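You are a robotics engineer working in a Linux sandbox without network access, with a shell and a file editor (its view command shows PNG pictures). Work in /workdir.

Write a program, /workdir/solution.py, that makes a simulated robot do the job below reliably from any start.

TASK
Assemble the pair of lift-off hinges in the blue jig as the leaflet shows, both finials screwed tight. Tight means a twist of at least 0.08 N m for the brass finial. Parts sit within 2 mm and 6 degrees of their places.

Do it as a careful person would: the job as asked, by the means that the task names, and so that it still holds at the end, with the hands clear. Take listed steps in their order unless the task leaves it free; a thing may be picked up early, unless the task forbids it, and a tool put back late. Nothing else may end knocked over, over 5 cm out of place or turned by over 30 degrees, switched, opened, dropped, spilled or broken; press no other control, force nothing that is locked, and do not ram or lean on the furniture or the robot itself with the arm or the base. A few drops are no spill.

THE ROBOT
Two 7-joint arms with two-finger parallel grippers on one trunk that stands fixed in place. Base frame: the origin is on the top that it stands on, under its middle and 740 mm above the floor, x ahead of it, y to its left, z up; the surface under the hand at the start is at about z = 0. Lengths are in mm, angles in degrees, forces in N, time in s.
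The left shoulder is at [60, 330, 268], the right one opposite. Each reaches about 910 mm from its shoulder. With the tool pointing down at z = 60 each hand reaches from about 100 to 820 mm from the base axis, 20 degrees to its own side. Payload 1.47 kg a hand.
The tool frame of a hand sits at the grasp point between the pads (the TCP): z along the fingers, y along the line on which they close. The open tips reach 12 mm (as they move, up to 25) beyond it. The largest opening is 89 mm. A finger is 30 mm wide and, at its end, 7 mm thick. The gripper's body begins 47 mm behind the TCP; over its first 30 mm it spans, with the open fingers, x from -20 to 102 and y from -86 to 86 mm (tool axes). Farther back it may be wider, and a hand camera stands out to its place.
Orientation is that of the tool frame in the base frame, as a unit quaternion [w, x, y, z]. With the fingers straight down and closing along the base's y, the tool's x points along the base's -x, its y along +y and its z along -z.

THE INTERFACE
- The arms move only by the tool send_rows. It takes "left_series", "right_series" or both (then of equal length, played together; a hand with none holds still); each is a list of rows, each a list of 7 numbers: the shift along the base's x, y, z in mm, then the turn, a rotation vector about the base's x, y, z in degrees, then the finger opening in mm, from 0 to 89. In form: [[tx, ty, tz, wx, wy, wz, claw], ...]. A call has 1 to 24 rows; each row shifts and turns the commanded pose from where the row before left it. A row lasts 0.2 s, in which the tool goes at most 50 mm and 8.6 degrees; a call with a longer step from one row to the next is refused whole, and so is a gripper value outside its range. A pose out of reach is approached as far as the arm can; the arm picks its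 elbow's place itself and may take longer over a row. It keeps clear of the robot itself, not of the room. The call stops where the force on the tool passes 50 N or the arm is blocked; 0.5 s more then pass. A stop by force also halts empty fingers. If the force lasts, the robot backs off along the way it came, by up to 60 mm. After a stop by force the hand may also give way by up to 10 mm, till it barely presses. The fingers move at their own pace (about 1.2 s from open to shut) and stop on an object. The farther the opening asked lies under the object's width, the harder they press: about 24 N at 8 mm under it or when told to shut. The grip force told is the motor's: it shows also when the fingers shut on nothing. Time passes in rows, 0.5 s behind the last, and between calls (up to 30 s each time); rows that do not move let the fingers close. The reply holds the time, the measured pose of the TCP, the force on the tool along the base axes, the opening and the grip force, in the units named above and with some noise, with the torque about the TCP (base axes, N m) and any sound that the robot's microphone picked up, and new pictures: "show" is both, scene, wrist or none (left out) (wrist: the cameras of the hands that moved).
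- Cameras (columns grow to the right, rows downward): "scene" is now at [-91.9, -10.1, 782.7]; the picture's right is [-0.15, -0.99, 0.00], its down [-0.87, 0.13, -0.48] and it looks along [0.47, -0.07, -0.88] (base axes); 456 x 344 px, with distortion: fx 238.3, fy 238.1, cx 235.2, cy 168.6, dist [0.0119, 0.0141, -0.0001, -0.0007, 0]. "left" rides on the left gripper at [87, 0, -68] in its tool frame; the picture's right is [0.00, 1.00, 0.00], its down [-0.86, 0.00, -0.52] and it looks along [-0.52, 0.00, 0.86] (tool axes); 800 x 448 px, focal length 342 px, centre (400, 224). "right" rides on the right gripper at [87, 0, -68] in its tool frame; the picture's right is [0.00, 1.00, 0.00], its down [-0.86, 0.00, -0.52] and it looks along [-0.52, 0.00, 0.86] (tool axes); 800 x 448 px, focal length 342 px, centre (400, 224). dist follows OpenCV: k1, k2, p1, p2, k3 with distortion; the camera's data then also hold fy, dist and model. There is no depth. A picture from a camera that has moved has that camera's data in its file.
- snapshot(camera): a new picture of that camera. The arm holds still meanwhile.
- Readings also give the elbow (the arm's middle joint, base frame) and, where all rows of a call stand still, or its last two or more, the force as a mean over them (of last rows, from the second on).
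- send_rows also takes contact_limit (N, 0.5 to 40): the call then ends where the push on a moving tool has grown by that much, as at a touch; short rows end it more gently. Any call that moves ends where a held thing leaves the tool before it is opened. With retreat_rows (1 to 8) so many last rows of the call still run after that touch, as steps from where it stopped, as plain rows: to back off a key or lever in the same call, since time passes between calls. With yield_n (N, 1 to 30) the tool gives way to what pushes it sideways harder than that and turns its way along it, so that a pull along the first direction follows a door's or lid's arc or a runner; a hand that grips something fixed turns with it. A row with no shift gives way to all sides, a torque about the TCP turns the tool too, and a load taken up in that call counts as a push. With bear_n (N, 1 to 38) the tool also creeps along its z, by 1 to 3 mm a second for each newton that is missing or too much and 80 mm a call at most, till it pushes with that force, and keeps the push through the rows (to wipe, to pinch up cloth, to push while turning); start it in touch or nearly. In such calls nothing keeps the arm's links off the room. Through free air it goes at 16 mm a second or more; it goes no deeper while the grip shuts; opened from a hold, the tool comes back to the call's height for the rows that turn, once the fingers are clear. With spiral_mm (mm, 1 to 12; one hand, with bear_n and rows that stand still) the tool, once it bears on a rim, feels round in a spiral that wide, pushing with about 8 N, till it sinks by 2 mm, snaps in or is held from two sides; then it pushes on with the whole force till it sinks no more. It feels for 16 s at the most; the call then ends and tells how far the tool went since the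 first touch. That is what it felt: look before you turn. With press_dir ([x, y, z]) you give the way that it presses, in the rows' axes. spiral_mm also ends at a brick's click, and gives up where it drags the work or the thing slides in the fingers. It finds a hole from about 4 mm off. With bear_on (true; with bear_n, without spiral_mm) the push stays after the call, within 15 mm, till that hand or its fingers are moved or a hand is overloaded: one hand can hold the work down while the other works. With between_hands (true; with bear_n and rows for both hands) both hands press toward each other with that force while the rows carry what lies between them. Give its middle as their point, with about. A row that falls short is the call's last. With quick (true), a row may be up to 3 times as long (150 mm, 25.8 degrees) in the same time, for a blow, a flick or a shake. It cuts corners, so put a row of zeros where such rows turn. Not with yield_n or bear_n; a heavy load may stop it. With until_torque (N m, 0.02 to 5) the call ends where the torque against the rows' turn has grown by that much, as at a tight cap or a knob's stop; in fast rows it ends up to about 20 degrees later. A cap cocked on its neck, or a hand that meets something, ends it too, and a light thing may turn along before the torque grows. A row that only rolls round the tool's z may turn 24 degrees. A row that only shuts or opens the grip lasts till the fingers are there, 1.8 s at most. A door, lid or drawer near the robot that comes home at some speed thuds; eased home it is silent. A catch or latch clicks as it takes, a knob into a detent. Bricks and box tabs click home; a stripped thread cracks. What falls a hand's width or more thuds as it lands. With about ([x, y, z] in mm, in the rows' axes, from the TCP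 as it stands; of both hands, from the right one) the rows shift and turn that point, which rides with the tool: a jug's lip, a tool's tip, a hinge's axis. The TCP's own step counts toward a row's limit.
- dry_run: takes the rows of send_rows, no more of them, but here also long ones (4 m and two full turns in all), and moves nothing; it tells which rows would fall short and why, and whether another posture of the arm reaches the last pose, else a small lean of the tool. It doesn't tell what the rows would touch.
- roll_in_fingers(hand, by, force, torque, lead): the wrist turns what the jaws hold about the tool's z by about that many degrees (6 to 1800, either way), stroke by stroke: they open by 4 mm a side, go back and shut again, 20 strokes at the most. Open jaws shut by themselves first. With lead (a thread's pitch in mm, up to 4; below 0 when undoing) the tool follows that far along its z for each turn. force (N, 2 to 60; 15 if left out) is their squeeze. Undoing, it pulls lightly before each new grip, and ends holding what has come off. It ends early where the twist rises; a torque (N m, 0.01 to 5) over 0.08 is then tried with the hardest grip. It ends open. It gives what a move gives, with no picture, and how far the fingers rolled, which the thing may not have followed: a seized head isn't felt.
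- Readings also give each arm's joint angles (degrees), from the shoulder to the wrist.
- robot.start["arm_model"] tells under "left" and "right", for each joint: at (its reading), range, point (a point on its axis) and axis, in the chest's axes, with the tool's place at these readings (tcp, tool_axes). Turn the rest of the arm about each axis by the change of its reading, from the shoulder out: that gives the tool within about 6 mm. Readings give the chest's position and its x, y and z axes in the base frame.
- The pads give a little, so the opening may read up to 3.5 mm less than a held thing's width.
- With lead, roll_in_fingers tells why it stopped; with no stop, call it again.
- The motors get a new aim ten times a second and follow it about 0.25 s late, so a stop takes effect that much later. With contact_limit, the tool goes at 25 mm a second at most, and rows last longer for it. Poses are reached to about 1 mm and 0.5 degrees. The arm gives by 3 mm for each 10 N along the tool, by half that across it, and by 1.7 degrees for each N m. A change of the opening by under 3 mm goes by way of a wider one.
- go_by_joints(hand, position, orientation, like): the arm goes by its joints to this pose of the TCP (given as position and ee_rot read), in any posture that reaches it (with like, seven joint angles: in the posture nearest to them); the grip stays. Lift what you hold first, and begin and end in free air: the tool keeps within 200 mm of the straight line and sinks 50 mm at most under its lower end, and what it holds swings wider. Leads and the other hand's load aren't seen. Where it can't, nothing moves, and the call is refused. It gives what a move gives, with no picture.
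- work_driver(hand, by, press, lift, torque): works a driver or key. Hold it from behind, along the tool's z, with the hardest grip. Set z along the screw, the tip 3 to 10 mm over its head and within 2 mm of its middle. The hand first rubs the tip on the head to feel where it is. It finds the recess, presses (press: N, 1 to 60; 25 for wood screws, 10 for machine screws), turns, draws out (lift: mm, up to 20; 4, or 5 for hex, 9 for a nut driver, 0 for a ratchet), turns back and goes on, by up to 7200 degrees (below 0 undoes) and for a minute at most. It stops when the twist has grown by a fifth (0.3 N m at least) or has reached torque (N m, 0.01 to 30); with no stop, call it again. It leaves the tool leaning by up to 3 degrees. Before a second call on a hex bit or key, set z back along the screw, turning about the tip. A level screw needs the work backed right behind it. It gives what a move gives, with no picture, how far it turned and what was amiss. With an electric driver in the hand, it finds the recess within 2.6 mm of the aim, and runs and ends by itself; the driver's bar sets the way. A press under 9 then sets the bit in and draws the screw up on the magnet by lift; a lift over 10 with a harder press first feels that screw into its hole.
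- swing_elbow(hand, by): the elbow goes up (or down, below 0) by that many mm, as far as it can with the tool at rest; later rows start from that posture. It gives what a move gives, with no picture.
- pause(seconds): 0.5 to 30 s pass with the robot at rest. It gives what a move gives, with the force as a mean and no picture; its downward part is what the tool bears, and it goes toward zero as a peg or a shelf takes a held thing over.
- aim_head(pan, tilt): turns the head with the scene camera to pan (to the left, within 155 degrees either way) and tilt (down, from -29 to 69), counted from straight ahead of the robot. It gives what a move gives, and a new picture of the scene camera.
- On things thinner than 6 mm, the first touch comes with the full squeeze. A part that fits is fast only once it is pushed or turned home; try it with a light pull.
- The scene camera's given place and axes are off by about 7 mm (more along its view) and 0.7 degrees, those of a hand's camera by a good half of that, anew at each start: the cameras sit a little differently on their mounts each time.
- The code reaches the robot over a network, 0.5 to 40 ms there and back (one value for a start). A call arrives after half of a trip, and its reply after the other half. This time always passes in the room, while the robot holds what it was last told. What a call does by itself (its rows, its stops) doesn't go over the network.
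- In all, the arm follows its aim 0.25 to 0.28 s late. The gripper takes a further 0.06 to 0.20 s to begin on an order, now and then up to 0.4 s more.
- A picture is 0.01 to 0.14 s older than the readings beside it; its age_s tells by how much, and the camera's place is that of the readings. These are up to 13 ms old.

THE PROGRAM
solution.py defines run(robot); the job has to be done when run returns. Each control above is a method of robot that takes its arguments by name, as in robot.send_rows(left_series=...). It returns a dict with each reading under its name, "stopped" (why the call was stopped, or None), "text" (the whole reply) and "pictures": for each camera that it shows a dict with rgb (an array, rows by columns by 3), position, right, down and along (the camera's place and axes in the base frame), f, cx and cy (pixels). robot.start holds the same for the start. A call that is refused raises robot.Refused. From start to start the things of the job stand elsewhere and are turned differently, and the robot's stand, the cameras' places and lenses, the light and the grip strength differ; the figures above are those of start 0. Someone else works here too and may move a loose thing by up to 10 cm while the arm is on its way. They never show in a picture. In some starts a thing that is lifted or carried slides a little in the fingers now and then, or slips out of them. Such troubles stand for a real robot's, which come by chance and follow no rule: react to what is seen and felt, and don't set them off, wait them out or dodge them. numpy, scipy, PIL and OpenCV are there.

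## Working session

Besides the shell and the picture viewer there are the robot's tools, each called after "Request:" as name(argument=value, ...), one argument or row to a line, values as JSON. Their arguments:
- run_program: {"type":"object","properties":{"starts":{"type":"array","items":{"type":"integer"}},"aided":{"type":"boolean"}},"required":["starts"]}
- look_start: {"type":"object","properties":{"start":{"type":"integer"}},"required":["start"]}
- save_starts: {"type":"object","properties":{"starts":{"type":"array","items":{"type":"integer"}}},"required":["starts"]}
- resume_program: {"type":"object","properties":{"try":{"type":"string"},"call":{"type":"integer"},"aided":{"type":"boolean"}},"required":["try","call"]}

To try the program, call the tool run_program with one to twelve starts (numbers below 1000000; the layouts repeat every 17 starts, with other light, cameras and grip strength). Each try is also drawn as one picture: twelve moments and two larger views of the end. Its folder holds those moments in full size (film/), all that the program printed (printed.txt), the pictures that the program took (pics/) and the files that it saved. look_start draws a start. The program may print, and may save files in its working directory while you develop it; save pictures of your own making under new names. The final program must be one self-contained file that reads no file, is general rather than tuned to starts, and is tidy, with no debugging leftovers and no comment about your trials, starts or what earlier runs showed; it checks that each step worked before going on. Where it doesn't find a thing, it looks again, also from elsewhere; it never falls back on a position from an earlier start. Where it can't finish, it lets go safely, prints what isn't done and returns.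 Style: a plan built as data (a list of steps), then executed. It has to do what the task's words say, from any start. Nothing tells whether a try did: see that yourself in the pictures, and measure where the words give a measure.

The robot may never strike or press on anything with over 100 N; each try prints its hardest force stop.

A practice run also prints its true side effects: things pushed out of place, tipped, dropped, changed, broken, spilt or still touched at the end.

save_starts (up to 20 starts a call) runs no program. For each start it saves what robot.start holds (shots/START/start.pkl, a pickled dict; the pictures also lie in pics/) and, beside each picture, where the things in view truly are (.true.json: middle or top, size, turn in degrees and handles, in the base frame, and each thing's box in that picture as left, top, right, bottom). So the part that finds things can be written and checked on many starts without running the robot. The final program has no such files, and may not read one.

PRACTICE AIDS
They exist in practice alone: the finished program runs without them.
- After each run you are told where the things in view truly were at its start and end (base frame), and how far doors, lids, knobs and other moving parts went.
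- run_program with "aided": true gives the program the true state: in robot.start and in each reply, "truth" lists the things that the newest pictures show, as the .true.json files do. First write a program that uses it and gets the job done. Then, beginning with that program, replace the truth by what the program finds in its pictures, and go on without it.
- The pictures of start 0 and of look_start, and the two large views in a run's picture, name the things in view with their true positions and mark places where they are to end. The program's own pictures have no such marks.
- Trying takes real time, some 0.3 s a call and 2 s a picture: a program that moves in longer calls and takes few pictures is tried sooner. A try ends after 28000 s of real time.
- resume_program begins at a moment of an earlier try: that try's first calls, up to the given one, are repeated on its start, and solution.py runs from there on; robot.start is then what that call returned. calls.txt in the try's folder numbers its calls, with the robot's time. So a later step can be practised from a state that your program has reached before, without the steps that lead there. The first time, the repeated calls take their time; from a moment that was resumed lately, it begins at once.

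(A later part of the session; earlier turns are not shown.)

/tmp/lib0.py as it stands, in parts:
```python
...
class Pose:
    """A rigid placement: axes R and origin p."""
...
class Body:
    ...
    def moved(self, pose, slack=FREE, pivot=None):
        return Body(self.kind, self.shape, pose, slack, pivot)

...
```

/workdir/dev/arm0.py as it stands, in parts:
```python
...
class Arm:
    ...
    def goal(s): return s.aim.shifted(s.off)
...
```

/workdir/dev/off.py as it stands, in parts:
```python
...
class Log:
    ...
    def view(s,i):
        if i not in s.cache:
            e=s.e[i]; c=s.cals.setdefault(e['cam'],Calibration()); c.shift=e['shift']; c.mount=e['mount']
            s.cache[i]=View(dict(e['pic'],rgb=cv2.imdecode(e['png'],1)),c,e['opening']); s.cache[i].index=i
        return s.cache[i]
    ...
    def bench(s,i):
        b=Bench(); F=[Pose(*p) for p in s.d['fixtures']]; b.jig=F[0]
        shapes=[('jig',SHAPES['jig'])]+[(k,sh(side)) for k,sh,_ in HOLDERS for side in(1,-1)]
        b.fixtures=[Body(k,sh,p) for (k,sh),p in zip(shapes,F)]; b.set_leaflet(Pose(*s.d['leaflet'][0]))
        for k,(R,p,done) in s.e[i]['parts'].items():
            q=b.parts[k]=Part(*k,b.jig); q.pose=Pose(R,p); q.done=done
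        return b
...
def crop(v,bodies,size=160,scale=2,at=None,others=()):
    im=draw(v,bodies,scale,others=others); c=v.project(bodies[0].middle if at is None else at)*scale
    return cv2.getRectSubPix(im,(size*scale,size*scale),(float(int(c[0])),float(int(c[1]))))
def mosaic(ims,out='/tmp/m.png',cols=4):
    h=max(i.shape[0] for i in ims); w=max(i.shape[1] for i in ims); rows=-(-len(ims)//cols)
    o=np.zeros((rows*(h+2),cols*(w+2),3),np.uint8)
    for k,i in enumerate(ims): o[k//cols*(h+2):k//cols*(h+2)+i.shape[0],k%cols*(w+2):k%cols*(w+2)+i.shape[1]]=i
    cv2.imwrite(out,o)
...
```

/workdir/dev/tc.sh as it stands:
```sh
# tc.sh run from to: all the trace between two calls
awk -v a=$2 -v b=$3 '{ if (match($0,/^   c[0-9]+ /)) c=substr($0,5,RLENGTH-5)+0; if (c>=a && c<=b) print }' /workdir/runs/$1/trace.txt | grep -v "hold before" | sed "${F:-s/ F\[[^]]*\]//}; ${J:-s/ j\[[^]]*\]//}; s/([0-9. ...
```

View /workdir/runs/031_start75/film.png

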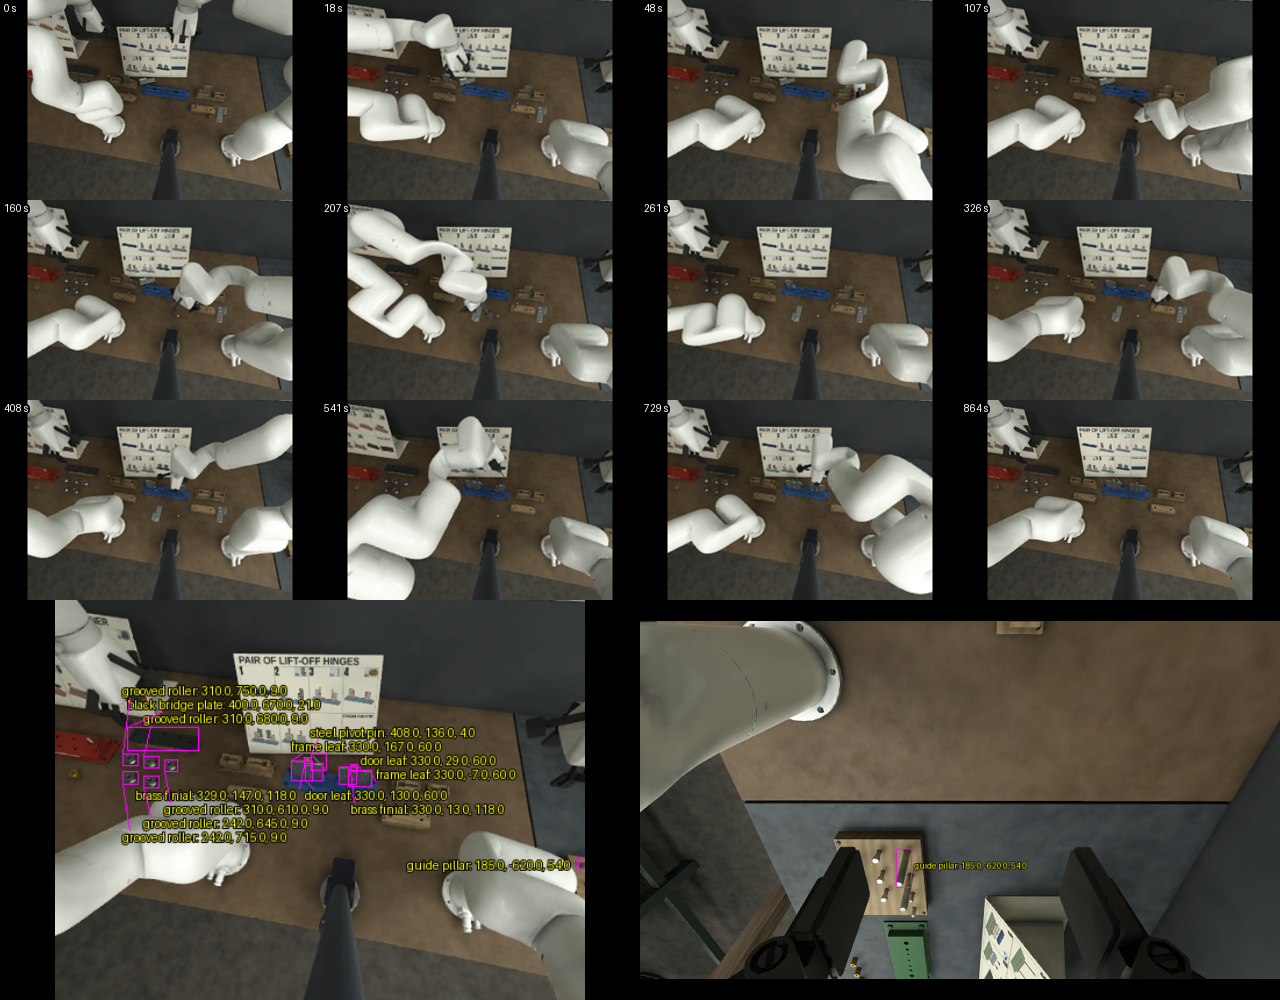

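```bash
cd /workdir; cat > /tmp/a.py <<'E'
import sys; sys.path.insert(0,'/workdir/dev')
from off import *
L=Log('031_start75')
ims=[]
for i in (55,56,57,58,59,83,84,85):
    v=L.view(i); b=L.bench(i)
    c=b.parts['ring',1].goal.p
    ims.append(crop(v,[b.parts['ring',1].moved(Pose(None,(0,0,-500)))],200,2,at=c))
mosaic(ims)
E
python3 /tmp/a.py; grep -n "=== " runs/031_start75/trace.txt | cut -c1-80; sh dev/tc.sh 031_start75 162 232 | cut -c1-130
```

```text
1:=== survey [] c0 real 0
56:=== make_room ['left finial'] c47 real 220
57:=== make_room ['right finial'] c47 real 226
88:=== make_room ['left door leaf'] c75 real 294
122:=== make_room ['right door leaf'] c106 real 615
123:=== seat ['left frame leaf'] c106 real 616
173:=== seat ['right frame leaf'] c138 real 650
210:=== seat ['left pin'] c162 real 673
246:=== seat ['right pin'] c186 real 697
282:=== seat ['left ring'] c210 real 719
318:=== seat ['right ring'] c234 real 743
355:=== seat ['left door leaf'] c259 real 772
438:=== seat ['right door leaf'] c324 real 831
497:=== screw ['left finial'] c370 real 887
548:=== screw ['right finial'] c409 real 986
593:=== check ['left finial'] c441 real 1073
605:=== check ['right finial'] c453 real 1084
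616:=== leave [] c462 real 1093
c162 view 31
hinge aside [0. 0. 0.] 
judge [31] frame leaf mid [330.2 -7.2 59.7] tilt 0.1 az -8 sup 0.66 merit 0.54 moved [ 0.5 0.2 -0.3]
=== seat ['left pin'] c162 real 673
- take
c163 r n1 p[330.7 -16.4 171.6] y90 l0 e[ 1.1 -0.5 1.1] w89.0 
c165 r n12 p[ 278.1 -380.5 319.2] y90 l0 e[-1.9 -0.5 -0.8] w89.0 
c167 l n1 p[279.8 509.7 320.2] y90 l0 e[-0.1 -0.1 0.2] w25.4 
c168 l n10 p[244.6 269.3 136. ] y90 l12 e[-0.2 -0.2 0.8] w25.4 
approach left use 0 cost 0.3 open 25 stroke None room 8.0 
c169 view 32
judge [32] pin mid [244.8 276. 45.8] tilt 0.2 az -101 sup 0.68 merit 0.52 moved [-0.1 1.2 0. ]
c170 l n6 p[244.3 272.1 108. ] y90 l12 e[-0.5 1.4 -0.2] w25.4 7 
c171 l n3 p[245.3 270.3 96.2] y90 l12 e[ 0.5 -0.4 0. ] w25.4 7 
c172 l n5 p[244.9 269.3 90.2] y90 l13 e[ 0.1 -1.4 0. ] w25.4 6 
clasp left use 0 cost 0.30 hold [12.1 -0. 81.6] r[ 0. -168. 0.]
c173 l n1 p[244.9 269.3 90.2] y90 l13 e[ 0.1 -1.4 0. ] w7.9 
c174 view 33
hold after [12.1 0.1 81.9] r[ -0. -167.7 0. ] [33] sup 0.55 mid [245. 275.1 45.6] tilt 0.3 
c175 l n7 p[244.6 268.4 126.6] y90 l13 e[-0.2 -2.3 1.4] w7.9 20 
- carry_to_station
c177 l n9 p[328.9 138.6 168.8] y90 l13 e[-0.9 -1.4 -0.8] w7.9 
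c178 view 34
drift pin 34 33 0.39
hold after [11.8 0. 81.9] r[ -0. -167.7 0. ] [34] sup 0.64 mid [329. 144.7 124.3] tilt 0.3 
hinge aside [0.1 0.5 0. ] 
c179 l n3 p[330.6 139.3 155.8] y90 l13 e[ 0.7 -0.9 -0.7] w7.9 7 
c180 l n2 p[328.8 139.9 146.6] y90 l12 e[-1.1 -0.3 0.1] w7.9 7 
c181 l n1 p[330.2 139.7 143.1] y90 l12 e[ 0.3 -0.5 0.6] w7.9 7 
c182 l n6 p[330. 140.1 133. ] y90 l12 e[ 0.1 -0.1 1.5] w7.9 10 
c183 l n10 p[330.3 138.8 104.4] y90 l12 e[ 0.5 -0.9 0.4] w7.9 10 
short -0.1 off [ 0.5 -0.9 -0.1] 
c184 l n1 p[330.2 138.8 103.4] y90 l12 e[ 0.4 -0.9 -0.6] w21.4 
c185 l n5 p[329.1 137.4 168.6] y90 l12 e[-0.7 -2.3 -0.4] w21.4 
c186 view 35
hinge aside [ 0.2 -0.1 -0. ] 
judge [35] pin mid [330.2 145.5 59.6] tilt 0.0 az -13 sup 0.66 merit 0.56 moved [ 0.2 -0. -0.4]
=== seat ['right pin'] c186 real 697
- take
c187 l n1 p[329.1 137.5 168.2] y90 l12 e[-0.7 -2.2 -0.8] w88.7 
c189 l n13 p[279.5 509. 319.1] y90 l0 e[-0.5 -0.6 -0.9] w88.7 
c191 r n1 p[ 278.4 -380.7 320.3] y90 l0 e[-1.6 -0.7 0.3] w24.8 
c192 r n10 p[ 244.9 -113.2 133.2] y135 l0 e[0. 2. 1.] w24.8 
approach right use 0 cost 0.0 open 25 stroke None room 8.0 
c193 view 36
judge [36] pin mid [ 244.8 -115.3 45.5] tilt 0.1 az 141 sup 0.79 merit 0.48 moved [-0.2 -0.1 -0. ]
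c194 r n6 p[ 244.4 -114.4 105.4] y135 l0 e[-0.3 0.9 0.2] w24.8 7 
c195 r n3 p[ 244.4 -115.1 94.1] y135 l0 e[-0.3 0.2 0.9] w24.8 7 
c196 r n5 p[ 244.9 -115.3 86.8] y135 l0 e[ 0.2 -0. -0.4] w24.8 6 
clasp right use 0 cost 0.00 hold [ 0. 0. 79.8] r[ -0. 180. -0.]
c197 r n1 p[ 244.9 -115.1 86.8] y135 l0 e[ 0.2 0.2 -0.4] w8.0 
c198 view 37
hold after [-0.7 0.1 79.3] r[ 0. 179.9 -0. ] [37] sup 0.57 mid [ 244.6 -115.5 45.5] tilt 0.1 
c199 r n7 p[ 246. -114.6 123. ] y135 l0 e[1.3 0.7 0.8] w8.0 20 
- carry_to_station
c201 r n11 p[330.2 16. 165. ] y90 l0 e[ 0.5 1.9 -1.3] w8.0 
c202 view 38
drift pin 38 37 0.35
hold after [-0. 0.1 79.3] r[ 0. 179.9 -0.1] [38] sup 0.64 mid [330.4 16.1 123.7] tilt 0.1 
hinge aside [ 0.4 0.2 -0. ] 
c203 r n3 p[331.2 13.6 152.6] y90 l0 e[ 1.1 -0.1 -0.7] w8.0 7 
c204 r n2 p[329.9 13.7 143.7] y90 l0 e[-0.2 -0. 0.4] w8.0 7 
c205 r n1 p[329.8 13.7 139.6] y90 l1 e[-0.3 -0. 0.3] w8.0 7 
c206 r n6 p[329.5 13.4 129.8] y90 l0 e[-0.6 -0.3 1.5] w8.0 10 
c207 r n10 p[329.5 14.2 100.9] y90 l0 e[-0.2 0.7 0.1] w8.0 10 
short -0.4 off [-0.2 0.7 -0.4] 
c208 r n1 p[329.6 14.2 99.8] y90 l0 e[-0.1 0.7 -1. ] w21.7 
c209 r n5 p[330.1 12.8 166.7] y90 l0 e[ 0.4 -0.7 0.9] w21.7 
c210 view 39
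hinge aside [-0. 0.3 0. ] 
judge [39] pin mid [329.8 13.9 59.2] tilt 0.0 az -17 sup 0.70 merit 0.63 moved [ 0. 0. -0.8]
=== seat ['left ring'] c210 real 719
- take
c211 r n1 p[330. 12.9 166.3] y90 l0 e[ 0.3 -0.6 0.5] w88.8 
c213 r n13 p[ 279.2 -380.5 317.3] y90 l0 e[-0.8 -0.5 -2.7] w88.8 
c215 l n1 p[279.5 508.6 318.8] y90 l0 e[-0.5 -1. -1.2] w32.9 
c216 l n14 p[236.4 325.7 97.7] y165 l12 e[ 0.8 -2. 0.1] w32.9 
approach left use 0 cost 0.3 open 33 stroke None room 3.2 
c217 view 40
judge [40] ring mid [236.7 327.4 26.9] tilt 0.0 az -49 sup 0.74 merit 0.70 moved [ 0.2 -0. -0. ]
c218 l n6 p[237.4 326.9 70. ] y165 l12 e[ 1.6 -0.8 -0.6] w32.9 7 
c219 l n3 p[236. 327.6 58.3] y165 l12 e[ 0.2 -0.1 -0.3] w32.9 7 
c220 l n4 p[237. 328.7 52. ] y165 l12 e[ 1.2 1. -0.6] w32.9 6 
clasp left use 0 cost 0.30 hold [ 6.9 -0. 27.8] r[ -0. -168. -0.]
c221 l n1 p[237. 328.7 51.9] y165 l12 e[ 1.2 1. -0.7] w16.0 
c222 view 41
hold after [ 6.2 -0. 27.4] r[ -0. -167.8 0. ] [41] sup 0.70 mid [237.3 328.5 26.8] tilt 0.2 
c223 l n7 p[236. 328. 87.2] y165 l12 e[ 0.2 0.3 -0.4] w15.7 20 
- carry_to_station
c225 l n14 p[328.3 144.2 156.9] y90 l12 e[-1.5 -1.7 0.8] w15.7 
c226 view 42
drift ring 42 41 0.70
hold after [ 5.6 -0. 27.4] r[ -0. -167.8 -0. ] [42] sup 0.72 mid [328.4 144.6 132. ] tilt 0.3 
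hinge aside [ 0.4 -0.1 -0. ] 
c227 l n3 p[329. 141.4 142.5] y90 l12 e[-1.1 -0.8 -0.4] w15.7 7 
c228 l n2 p[330.3 142.1 133.3] y90 l12 e[ 0.2 -0.1 0.4] w15.7 7 
c229 l n2 p[330.1 145.8 128.9] y90 l12 e[-0. 0.6 -0. ] w15.7 7 
c230 l n6 p[330.5 145.7 116.9] y90 l12 e[ 0.4 0.5 -1. ] w15.7 10 
c231 l n12 p[330.3 146.1 85.4] y90 l12 e[0.6 0.9 1. ] w15.7 10 
short 0.5 off [0.6 0.9 0.5] 
c232 l n1 p[329.8 146.6 84.9] y90 l12 e[0.1 1.4 0.5] w29.8 
```

View /tmp/m.png

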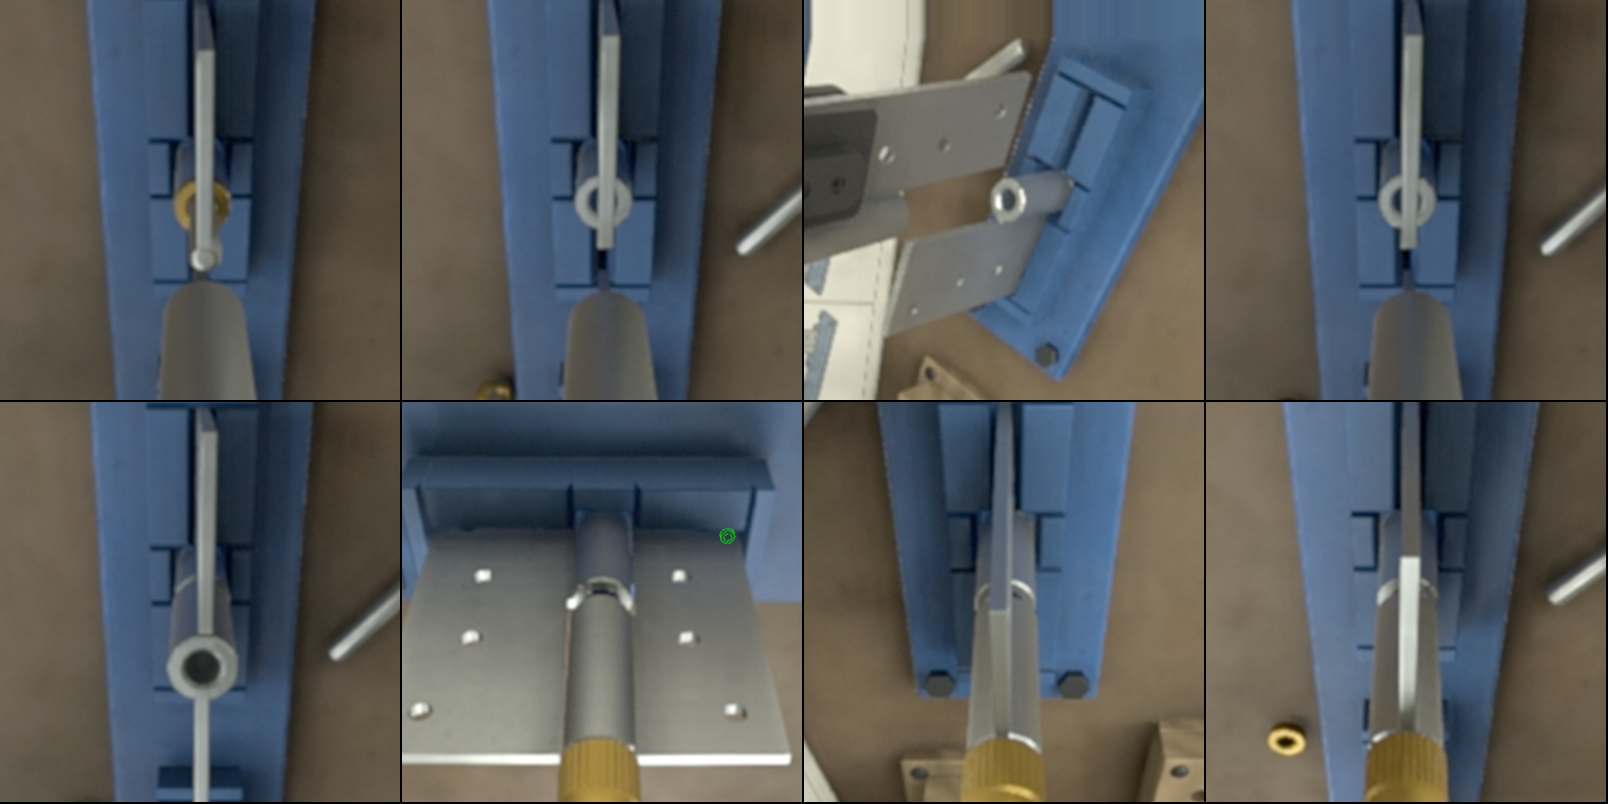

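```bash
cd /workdir; cat runs/031_start73/printed.txt | head -20; grep -n "=== " runs/031_start73/trace.txt | cut -c1-80; F='s/xx//' sh dev/tc.sh 031_start73 170 260 | cut -c1-140
```

```text
[c63] seat: the left frame leaf has slipped out of the left hand
[c256] seat: the left ring is not in its place
[c299] seat: the left ring is not in its place
[c373] seat: the left ring is not in its place
[c416] seat: the left ring is not in its place
[c690] seat: the left ring is nowhere to be seen
[c934] seat: the left ring is nowhere to be seen
[c1139] seat: the left ring is nowhere to be seen
[c1344] seat: the left ring is nowhere to be seen
[c1588] seat: the left ring is nowhere to be seen
[c1793] seat: the left ring is nowhere to be seen
[c1998] seat: the left ring is nowhere to be seen
[c2242] seat: the left ring is nowhere to be seen
[c2447] seat: the left ring is nowhere to be seen
[c2652] seat: the left ring is nowhere to be seen
[c2652] Not done: seat left ring, seat right ring, seat left door leaf, seat right door leaf, screw left finial, screw right finial, check left finial, check right finial
calls 2654 pictures 710 real 2862 cpu 409
1:=== survey [] c0 real 0
55:=== make_room ['left finial'] c47 real 208
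56:=== make_room ['right finial'] c47 real 217
57:=== make_room ['left door leaf'] c47 real 222
58:=== make_room ['right door leaf'] c47 real 225
59:=== seat ['left frame leaf'] c47 real 227
181:=== seat ['right frame leaf'] c145 real 473
215:=== seat ['left pin'] c166 real 493
251:=== seat ['right pin'] c190 real 520
287:=== seat ['left ring'] c214 real 544
2359:=== leave [] c2652 real 2859
c171 l n1 p[280.4 381.1 319.2] y90 l0 e[ 0.4 1.1 -0.8] F[0.5, 1, -0.6] w25.5 
c172 l n10 p[244.1 127.2 131.6] y135 l0 e[-0.5 2. -1.1] F[-0.4, 0, 0.4] w25.5 
approach left use 0 cost 0.0 open 25 stroke None room 8.0 
c173 view 35
judge [35] pin mid [245.4 124.8 46. ] tilt 0.1 az -15 sup 0.78 merit 0.58 moved [ 0.9 -0.4 0. ]
c174 l n6 p[244.7 126.4 105. ] y135 l0 e[-0.8 1.6 -0.7] F[-0.3, 0.1, 0.4] w25.5 7 
c175 l n3 p[245.8 125.1 93.7] y135 l0 e[ 0.3 0.3 -0. ] F[-0.3, 0.4, 0.3] w25.5 7 
c176 l n4 p[245.8 125. 87.8] y135 l0 e[0.3 0.2 0.1] F[-1.2, 0.1, 0.6] w25.5 6 
clasp left use 0 cost 0.00 hold [ 0. 0. 79.8] r[ -0. -180. 0.]
c177 l n1 p[245.8 125. 87.7] y135 l0 e[ 0.3 0.2 -0. ] F[0.3, -0.2, 0] w8.1 
c178 view 36
hold after [-1.3 -0. 79.7] r[ 0. -180. 0.] [36] sup 0.59 mid [244.8 126. 46. ] tilt 0.1 
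c179 l n7 p[245.4 125.6 123.5] y135 l0 e[-0.1 0.8 0.8] F[-0.2, 1.1, -0.6] w8.1 20 
- carry_to_station
c181 l n11 p[329.6 -5.2 165.9] y90 l0 e[-0. 0.1 -0.9] F[1, -0.4, -0.4] w8.1 
c182 view 37
drift pin 37 36 0.32
hold after [-0.7 -0. 79.7] r[ -0. -180. 0.] [37] sup 0.71 mid [329.5 -4.5 124.2] tilt 0.2 
hinge aside [ 0.7 -0.2 -0. ] 
c183 l n3 p[330.4 -4.4 154.1] y90 l0 e[0. 0.5 0.3] F[0.5, 0.3, -0.9] w8.1 7 
c184 l n3 p[330. -5. 144.1] y90 l0 e[-0.4 -0.1 0.3] F[0.1, -0.5, -0.4] w8.1 7 
c185 l n1 p[330.3 -5.2 139.6] y90 l0 e[-0.1 -0.3 -0.2] F[0.4, 0.9, -0.1] w8.1 7 
c186 l n6 p[330.6 -5. 128.9] y90 l0 e[ 0.2 -0.1 0.1] F[0, 0.8, -0.4] w8.1 10 
c187 l n10 p[329.6 -4.8 101.6] y90 l0 e[-0.1 -0.1 0.3] F[-1.2, 1.2, 3] w8.1 10 
short -0.2 off [-0.1 -0.1 -0.2] 
c188 l n1 p[329.5 -4.8 100.5] y90 l0 e[-0.2 -0.1 -0.8] F[-0.3, 0.3, -0.5] w22.0 
c189 l n5 p[328.8 -4.1 165.7] y90 l0 e[-0.9 0.6 -0.6] F[-0.3, -1.3, 0.3] w22.0 
c190 view 38
hinge aside [-0. -0.2 0. ] 
judge [38] pin mid [329.6 -4.2 60.1] tilt 0.0 az -97 sup 0.72 merit 0.66 moved [-0.1 -0. 0.1]
=== seat ['right pin'] c190 real 520
- take
c191 l n1 p[328.8 -4.2 165.3] y90 l0 e[-0.9 0.5 -1. ] F[0.5, -0.1, -0.5] w89.0 
c193 l n13 p[279.8 380.3 320.5] y90 l0 e[-0.2 0.3 0.5] F[0.2, -0.4, 0] w89.0 
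c195 r n1 p[ 279.3 -499.1 321.5] y90 l0 e[-0.7 0.9 1.5] F[0.5, -0.4, -1.1] w25.1 
c196 r n10 p[ 245.1 -260.1 135.2] y90 l12 e[-0. -0.5 -0. ] F[0, 0, -0.3] w25.1 
approach right use 0 cost 0.3 open 25 stroke None room 8.0 
c197 view 39
judge [39] pin mid [ 244.9 -265. 45.9] tilt 0.0 az -17 sup 0.85 merit 0.49 moved [-0.2 -0.3 -0. ]
c198 r n6 p[ 245.1 -260. 108.5] y90 l12 e[ 0.2 -0.1 0.3] F[0, 0.1, -0.1] w25.1 7 
c199 r n3 p[ 244.9 -259.8 97. ] y90 l12 e[-0. 0.1 0.8] F[-0.9, -0.5, 0.4] w25.1 7 
c200 r n5 p[ 244.4 -259.7 89.8] y90 l12 e[-0.5 0.2 -0.4] F[1, 0.3, 0.5] w25.1 6 
clasp right use 0 cost 0.30 hold [12.1 0. 81.6] r[ -0. -168. -0.]
c201 r n1 p[ 245. -259.6 89.7] y90 l12 e[ 0.1 0.3 -0.5] F[-0.5, 0, 0.4] w7.8 
c202 view 40
hold after [10.4 -0.2 81.2] r[ -0. -168.2 -0.1] [40] sup 0.59 mid [ 245. -266. 46.1] tilt 0.1 
c203 r n7 p[ 244.8 -259.4 124.7] y90 l12 e[-0.1 0.5 -0.5] F[0.3, -0.5, -0.1] w7.8 20 
- carry_to_station
c205 r n9 p[ 330.7 -128.7 167.3] y90 l12 e[ 0.7 0.9 -1.3] F[0.6, 0.3, -0.1] w7.8 
c206 view 41
drift pin 41 40 0.72
hold after [11.5 -0.2 81.2] r[ -0. -168.2 -0.1] [41] sup 0.83 mid [ 330.7 -134.2 123.5] tilt 0.2 
hinge aside [0.4 0.1 0. ] 
c207 r n3 p[ 331. -129.9 155.2] y90 l12 e[ 0.7 0.7 -0.6] F[-0.1, 0.1, -0.5] w7.8 7 
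c208 r n2 p[ 329.4 -130.2 145.7] y90 l12 e[-0.9 0.4 -0.1] F[0.1, -0.4, -0.3] w7.8 7 
c209 r n1 p[ 330.2 -130. 141.6] y90 l12 e[-0.1 0.6 -0.2] F[-0.2, 0.3, -0.3] w7.8 7 
c210 r n6 p[ 330.1 -130.8 131.6] y90 l12 e[-0.2 -0.2 0.8] F[-0.1, -0.3, -0.4] w7.8 10 
c211 r n10 p[ 330.4 -130.9 103.8] y90 l12 e[ 0.5 -0.3 0.5] F[0.5, 0.4, 1.4] w7.8 10 
short -0.0 off [ 0.5 -0.3 -0. ] 
c212 r n1 p[ 330.2 -131.1 102.7] y90 l12 e[ 0.3 -0.5 -0.6] F[-0.3, -0.3, -0.3] w21.8 
c213 r n5 p[ 329.8 -131.7 168. ] y90 l12 e[-0.1 -1.1 -0.3] F[0.2, -0.4, -0.2] w21.8 
c214 view 42
hinge aside [ 0.2 -0.1 0. ] 
judge [42] pin mid [ 330.2 -136.1 59.6] tilt 0.0 az -10 sup 0.77 merit 0.63 moved [ 0.2 0. -0.4]
=== seat ['left ring'] c214 real 544
- take
c215 r n1 p[ 329.8 -131.5 167.8] y90 l12 e[-0.1 -0.9 -0.5] F[0.7, 0.5, -0.2] w89.1 
c217 r n13 p[ 280.6 -500.5 319.4] y90 l0 e[ 0.6 -0.5 -0.6] F[0.2, 0.3, -0.3] w89.1 
c219 l n1 p[280.1 380.1 320.3] y90 l0 e[0.1 0.1 0.3] F[0.1, -0.3, -0.5] w32.8 
c220 l n11 p[250.2 201.7 95.1] y150 l0 e[-1.2 0.7 0.1] F[0.2, 0.4, -0.2] w32.8 
approach left use 0 cost 0.0 open 33 stroke None room 3.3 
c221 view 43
judge [43] ring mid [251.7 201.5 26.9] tilt 0.0 az -60 sup 0.78 merit 0.71 moved [ 0.3 0.5 -0. ]
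c222 l n6 p[251.3 200.9 68.4] y150 l0 e[-0.4 -0.6 0.4] F[0, -0.3, -0.1] w32.8 7 
c223 l n3 p[251. 201.9 55.3] y150 l0 e[-0.7 0.4 -0.7] F[0.5, 0.2, -0.5] w32.8 7 
c224 l n4 p[251.8 201.7 50.5] y150 l0 e[0.1 0.2 0.5] F[0, 0.4, 0.3] w32.8 6 
clasp left use 0 cost 0.00 hold [ 0. 0. 26.1] r[ -0. -180. 0.]
c225 l n1 p[251.8 201.7 50.4] y150 l0 e[0.1 0.2 0.4] F[0.4, -0.2, -0.2] w16.1 
c226 view 44
hold after [-0.5 -0. 26.5] r[ -0. 179.9 0. ] [44] sup 0.74 mid [251.3 201.8 26.9] tilt 0.3 
c227 l n7 p[251.5 202. 85.1] y150 l0 e[-0.2 0.5 0.1] F[0, 0.2, 0.2] w15.7 20 
- carry_to_station
c229 l n11 p[329.5 -3.1 154.6] y90 l0 e[-0.1 1.3 0.1] F[-0.4, 0.2, 0.2] w15.7 
c230 view 45
drift ring 45 44 2.61
- side view
c232 r n16 p[201.2 -50.7 190.6] y160 l45 e[ 1.4 -1. -0.6] F[0.2, 0.6, 0.9] w89.1 
c233 view 46
c235 r n16 p[ 281.4 -500.3 319. ] y90 l0 e[ 1.4 -0.3 -1. ] F[-1, 0.5, 0.7] w89.1 
unwind right from [ 281. -500. 319.] [66.1, -87.3, -38, 128.2, -49.1, 126.1, -60.2]
unwound c236 t364.6 [-6.9, -43.2, -20.9, 135.4, -14.1, 86.2, -111.6] None 
side view 46 from [-118. -47. 170.] 
c237 l n1 p[329.5 -3.2 154.5] y90 l0 e[-0.1 1.2 -0. ] F[1, -0.6, -0.6] w15.7 
c238 view 47
hold after [-2.2 -0.1 30.2] r[ -0. 177.2 0.1] [47, 46] sup 0.80 mid [329.4 -1. 127.3] tilt 3.1 
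hinge aside [ 0.3 -0.5 0. ] 
c239 l n2 p[329.2 -6.5 145.4] y90 l3 e[-0.7 1.6 0.1] F[0.5, 0.2, 0.4] w15.7 7 
c240 l n3 p[329.8 -8.8 134.8] y90 l3 e[-0.1 -0.7 -0.5] F[0.5, 0.6, -0.2] w15.7 7 
c241 l n2 p[330.5 -5.8 131.6] y90 l3 e[ 0.6 -0.7 0.3] F[0.9, -1.5, 0.9] w15.7 7 
c242 l n6 p[331.4 -6.5 124. ] y90 l2 e[ 1.5 -1.4 3.7] F[-0.5, 0.4, 6.6] w15.7 10 
c243 l n12 p[331.9 -8. 93. ] y90 l3 e[ 2.3 -3.3 6.2] F[-1.8, 0.1, 12.1] w15.0 10 
short 5.7 off [ 2.3 -3.3 5.7] 
c244 l n1 p[331.7 -8.4 93.4] y90 l3 e[ 2.1 -3.7 6.6] F[0.1, -0.5, 0.1] w29.5 
c245 l n5 p[330.2 -5.4 151.8] y90 l3 e[ 0.6 -0.7 -0. ] F[0.1, 0, -0.2] w29.5 
c246 view 48
hinge aside [ 0.1 -0.4 0. ] 
judge [48] ring mid [329.8 -4.5 57.3] tilt 0.0 az -84 sup 0.60 merit 0.45 moved [ 0. -0.1 -2.7]
- find left ring
c247 l n1 p[330.3 -5.3 151.4] y90 l3 e[ 0.7 -0.6 -0.4] F[0.9, -0.3, 0.6] w88.7 
c249 l n6 p[331.2 47.4 99.8] y90 l20 e[ 1.4 -0.2 -0.2] F[0.5, -0.2, -0.3] w88.7 
c250 view 49
c252 l n11 p[323.5 -17.5 165.5] y60 l15 e[ 1.2 -0.1 0.5] F[0.6, 0.2, -0.4] w88.7 
c253 view 50
c255 l n20 p[345.2 -5.3 164.4] y180 l15 e[ 0.5 -0.8 -0.6] F[-0.1, 0.2, 0.6] w88.7 
c256 view 51
hinge aside [ 0.1 -0.4 0. ] 
judge [49, 51, 50] ring mid [330.2 -4.5 55.5] tilt 0.1 az -6 sup 0.67 merit 0.50 moved [ 0.5 -0. -1.7]
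judge [49, 51, 50] ring mid [330. -4.6 60.1] tilt 0.0 az 127 sup 0.62 merit 0.39 moved [ 0.3 -0.2 0.1]
judge [49, 51, 50] ring mid [330.2 -4.5 61.6] tilt 0.1 az -17 sup 0.56 merit 0.32 moved [ 0.4 -0.1 -2.4]
judge [49, 51, 50] ring mid [329.9 -4.2 66.8] tilt 0.0 az 155 sup 0.38 merit 0.20 moved [ 0.1 0.1 -1.2]
judge [49, 51, 50] ring mid [329.7 -4.2 71.6] tilt 0.1 az 161 sup 0.35 merit 0.18 moved [-0.1 0.2 -0.4]
judge [49, 51, 50] ring mid [329.5 -4.3 75.6] tilt 0.1 az 173 sup 0.28 merit 0.14 moved [-0.3 0. -0.4]
recognise True ring mid [330.2 -4.5 55.5] tilt 0.1 az -6 
!! seat: the left ring is not in its place
- find left ring
c258 l n17 p[330.9 47.4 99.5] y90 l20 e[ 0.7 -0.1 -0.5] F[0.6, 0.8, 0.4] w88.7 
c259 view 52
```

```bash
cd /workdir; cat > /tmp/a.py <<'E'
import sys; sys.path.insert(0,'/workdir/dev')
from off import *
L=Log('031_start73')
ims=[]
for i in (45,46,47,48,49,50,51,52):
    v=L.view(i); b=L.bench(i)
    c=b.parts['ring',1].goal.p+(0,0,20)
    ims.append(crop(v,[b.parts['ring',1].moved(Pose(None,(0,0,-500)))],200,2,at=c))
mosaic(ims)
E
python3 /tmp/a.py; sh dev/tc.sh 031_start73 260 420 | grep -v "view [0-9]*$" | grep -v "judge" | cut -c1-130 | grep -v "w8[89]"
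```

```text
hinge aside [ 0.3 -0.5 -0. ] 
recognise True ring mid [330.3 -4.7 55.5] tilt 0.0 az 24 
- take
c269 r n1 p[ 280.2 -500.4 319.7] y90 l0 e[-0.1 0.1 0.3] w32.5 
c270 r n16 p[331.4 -5.6 123.7] y90 l0 e[ 1.1 -0.9 0.1] w32.5 
approach right use 0 cost 0.0 open 33 stroke None room 8.0 
c272 r n6 p[331. -3.4 97.9] y90 l0 e[0.7 0.2 1.3] w32.5 7 
c273 r n3 p[330.3 -3.3 83.6] y90 l0 e[-0. 0.3 -1. ] w32.5 7 
c274 r n4 p[329.8 -3.6 78.1] y90 l0 e[-0.5 -0. -0.5] w32.5 6 
clasp right use 0 cost 0.00 hold [ 0. -0. 26.1] r[ 0. 180. -0.]
c275 r n1 p[330.1 -3.2 78.3] y90 l0 e[-0.2 0.4 -0.3] w15.9 
hold after [-0.1 -0. 25.8] r[ 0. -179.6 -0. ] [56] sup 0.41 mid [330. -3.5 55.5] tilt 0.2 
c277 r n7 p[329.9 -3. 113.5] y90 l1 e[-0.4 0.6 -0.1] w15.9 20 
- carry_to_station
c279 r n4 p[329.5 -3.2 153.9] y90 l1 e[-0.2 0.5 0.1] w15.9 
drift ring 57 56 0.26
hold after [-0.1 -0. 25.8] r[ 0. -179.6 -0. ] [57] sup 0.39 mid [329.5 -3.6 131.1] tilt 0.2 
hinge aside [ 0.3 -0.5 0. ] 
c281 r n3 p[329.4 -6.8 141.2] y90 l1 e[-0.6 0.4 0.4] w15.9 7 
c282 r n3 p[330.2 -6.8 130.7] y90 l1 e[ 0.2 0.4 -0.1] w15.9 7 
c283 r n1 p[330.1 -4.2 127.1] y90 l0 e[ 0.1 -0. 0.3] w15.9 7 
c284 r n6 p[329.7 -4.7 115.7] y90 l0 e[-0.3 -0.5 -0.1] w15.9 10 
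c285 r n12 p[329.8 -4.3 82. ] y90 l0 e[ 0.1 -0.6 -0.3] w15.9 10 
short -0.8 off [ 0.1 -0.6 -0.8] 
c286 r n1 p[329.9 -4.3 82.1] y90 l0 e[ 0.2 -0.6 -0.2] w29.6 
c287 r n5 p[329.4 -4.7 147.1] y90 l0 e[-0.3 -1. -0.2] w29.6 
hinge aside [ 0.2 -0.3 -0. ] 
- find left ring
c289 r n1 p[330.2 -4.3 152.6] y90 l0 e[ 0.5 -0.6 -0.2] w29.6 
hinge aside [ 0.2 -0.5 -0. ] 
recognise True ring mid [330.1 -4.7 53.7] tilt 0.1 az 24 
!! seat: the left ring is not in its place
recognise True ring mid [330. -4.6 53.4] tilt 0.0 az -38 
spot [ 251. -346. 27.] [70, 73, 69, 68, 71] ring mid [ 251.6 -345.2 26.9] tilt 0.0 az 47 sup 0.86 merit 0.65
recognise True ring mid [ 251.6 -345.2 27. ] tilt 0.0 az 43 
spot [212. 274. 18.] [67, 64, 63, 62, 65] door leaf mid [214.5 285.4 6.2] tilt 89.6 az -148 sup 0.79 merit 0.79
recognise True door leaf mid [214.5 285.4 6.2] tilt 89.6 az -148 
spot [ 185. -412. 19.] [73, 70, 69, 68, 71] door leaf mid [ 176.9 -425. 5.7] tilt 90.2 az 47 sup 0.76 merit 0.75
recognise True door leaf mid [ 176.9 -425. 5.7] tilt 90.1 az 47 
spot [269. -64. 13.] [66, 72, 65, 71] finial mid [270. -64.6 13.2] tilt 0.0 az -27 sup 0.74 merit 0.64
spot [295. -65. 13.] [66, 72, 65, 71] finial mid [299.4 -65.3 9.8] tilt 10.9 az -174 sup 0.83 merit 0.28
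recognise True finial mid [270. -64.6 13.1] tilt 0.1 az -31 
spot [ 401. -328. 14.] [70, 73, 69, 71, 68] finial mid [ 401.1 -328.5 13.3] tilt 0.0 az 176 sup 0.78 merit 0.71
recognise True finial mid [ 401. -328.5 13.5] tilt 0.2 az 174 
- take
c342 r n1 p[ 297.4 -327.2 191.2] y255 l20 e[-0.9 -1.4 1.2] w33.2 
c344 r n25 p[330.3 -4.8 124.7] y90 l0 e[ 0.3 -0.2 3.2] w33.2 
approach right use 0 cost 0.0 open 33 stroke None room 8.0 
c346 r n6 p[330.6 -5. 96.2] y90 l0 e[ 0.6 -0.4 1.7] w33.2 7 
c347 r n3 p[330.1 -4.8 82.8] y90 l0 e[ 0.1 -0.2 0.3] w33.2 7 
c348 r n5 p[329.7 -5.2 76.6] y90 l0 e[-0.3 -0.6 0.1] w33.2 6 
clasp right use 0 cost 0.00 hold [-0. 0. 26.1] r[ -0. 180. 0.]
c349 r n1 p[329.7 -5.2 76.6] y90 l0 e[-0.3 -0.6 0.1] w16.0 
hold after [ 0.5 0. 26.2] r[ -0. 179.7 0. ] [75] sup 0.29 mid [330. -4.6 53.4] tilt 0.0 
c351 r n7 p[329.5 -4.8 112.1] y90 l0 e[-0.5 -0.2 0.6] w16.0 20 
- carry_to_station
c353 r n4 p[329.2 -5. 154.9] y90 l0 e[-0.5 -0.4 0.7] w16.0 
drift ring 76 75 0.22
hold after [ 0.5 0. 26.2] r[ -0. 179.7 0. ] [76] sup 0.30 mid [329.1 -4.4 131.7] tilt 0.2 
hinge aside [ 0.2 -0.5 0. ] 
c355 r n3 p[329.6 -8.2 141.8] y90 l0 e[-0.2 -0.1 0.6] w16.0 7 
c356 r n3 p[329.7 -8.3 131.2] y90 l1 e[-0.1 -0.2 -0. ] w16.0 7 
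c357 r n2 p[329.5 -5.3 127.2] y90 l1 e[-0.3 -0.2 -0. ] w16.0 7 
c358 r n6 p[330.2 -5.4 116.2] y90 l1 e[ 0.4 -0.3 -0. ] w16.0 10 
c359 r n12 p[329.7 -5.5 82.6] y90 l0 e[ 0. -0.9 -0.1] w16.0 10 
short -0.6 off [ 0. -0.9 -0.6] 
c360 r n1 p[329.8 -5.5 82.5] y90 l0 e[ 0.1 -0.9 -0.2] w29.8 
c361 r n5 p[330.6 -5.2 148. ] y90 l0 e[ 0.9 -0.6 0.3] w29.8 
hinge aside [-0.2 -0.4 -0. ] 
- find left ring
c363 r n1 p[330.4 -5.3 152.7] y90 l0 e[ 0.7 -0.7 -0.1] w29.8 
hinge aside [ 0.5 -0.4 -0. ] 
recognise True ring mid [330. -4.3 53.5] tilt 0.1 az 84 
!! seat: the left ring is not in its place
- find left ring
hinge aside [ 0.6 -1.5 0. ] 
recognise True ring mid [330. -4.8 53.3] tilt 0.1 az 82 
- take
c386 r n1 p[317.3 25.1 101.3] y240 l15 e[3.4 1.5 1.3] w34.6 
c387 r n21 p[329.1 -5.8 119. ] y105 l0 e[-0.9 -1. -2.4] w32.7 
approach right use 0 cost 0.0 open 33 stroke None room 8.0 
c389 r n6 p[328.9 -5.3 92. ] y105 l0 e[-1.1 -0.5 -2.4] w32.7 7 
c390 r n3 p[330.1 -5.4 82.3] y105 l0 e[ 0.1 -0.6 -0.1] w32.7 7 
c391 r n4 p[330.1 -4.9 76.3] y105 l0 e[ 0.1 -0.1 -0.1] w32.7 6 
clasp right use 0 cost 0.00 hold [ 0. 0. 26.1] r[ -0. 180. 0.]
c392 r n1 p[330.2 -5. 76.3] y105 l0 e[ 0.2 -0.2 -0.1] w15.3 
hold after [ 0. 0. 26.] r[ -0. 179.7 -0. ] [85] sup 0.28 mid [330. -4.8 53.3] tilt 0.1 
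c394 r n7 p[330.1 -5.6 110.9] y105 l0 e[ 0.1 -0.8 -0.5] w15.3 20 
- carry_to_station
c396 r n5 p[329.1 -4.7 153.3] y90 l0 e[-0.6 -0.6 -0.7] w15.3 
drift ring 86 85 0.36
hold after [ 0. 0. 26.] r[ -0. 179.7 -0. ] [86] sup 0.29 mid [329.1 -4.5 130.3] tilt 0.0 
hinge aside [ 0.6 -1.5 0. ] 
c398 r n3 p[329.1 -8.6 141.1] y90 l1 e[-1.2 0. 0.1] w15.3 7 
c399 r n3 p[330.9 -8.7 130.7] y90 l1 e[ 0.6 -0.1 -0.3] w15.3 7 
c400 r n1 p[330.8 -6.1 126.8] y90 l0 e[ 0.5 -0.5 -0.2] w15.3 7 
c401 r n6 p[331. -6.1 115.2] y90 l0 e[ 0.7 -0.5 -0.8] w15.3 10 
c402 r n12 p[330.4 -4.4 93.8] y90 l0 e[ 0.7 -0.3 11.3] w15.3 10 TOUCH 
short 10.8 off [ 0.7 -0.3 10.8] 
c403 r n1 p[330.4 -4.4 93.8] y90 l0 e[0. 0. 0.] w29.3 
c404 r n5 p[330.3 -4.2 159.4] y90 l1 e[-0.1 0.2 0.6] w29.3 
hinge aside [ 0.6 -1.5 0. ] 
- find left ring
hinge aside [ 0.6 -1.5 0. ] 
spot [298. -64. 17.] [90, 88, 89] ring mid [298.7 -65.5 12.9] tilt 0.0 az 66 sup 0.77 merit 0.70
recognise True ring mid [298.7 -65.5 12.9] tilt 0.0 az 66 
!! seat: the left ring is not in its place
- find left ring
```

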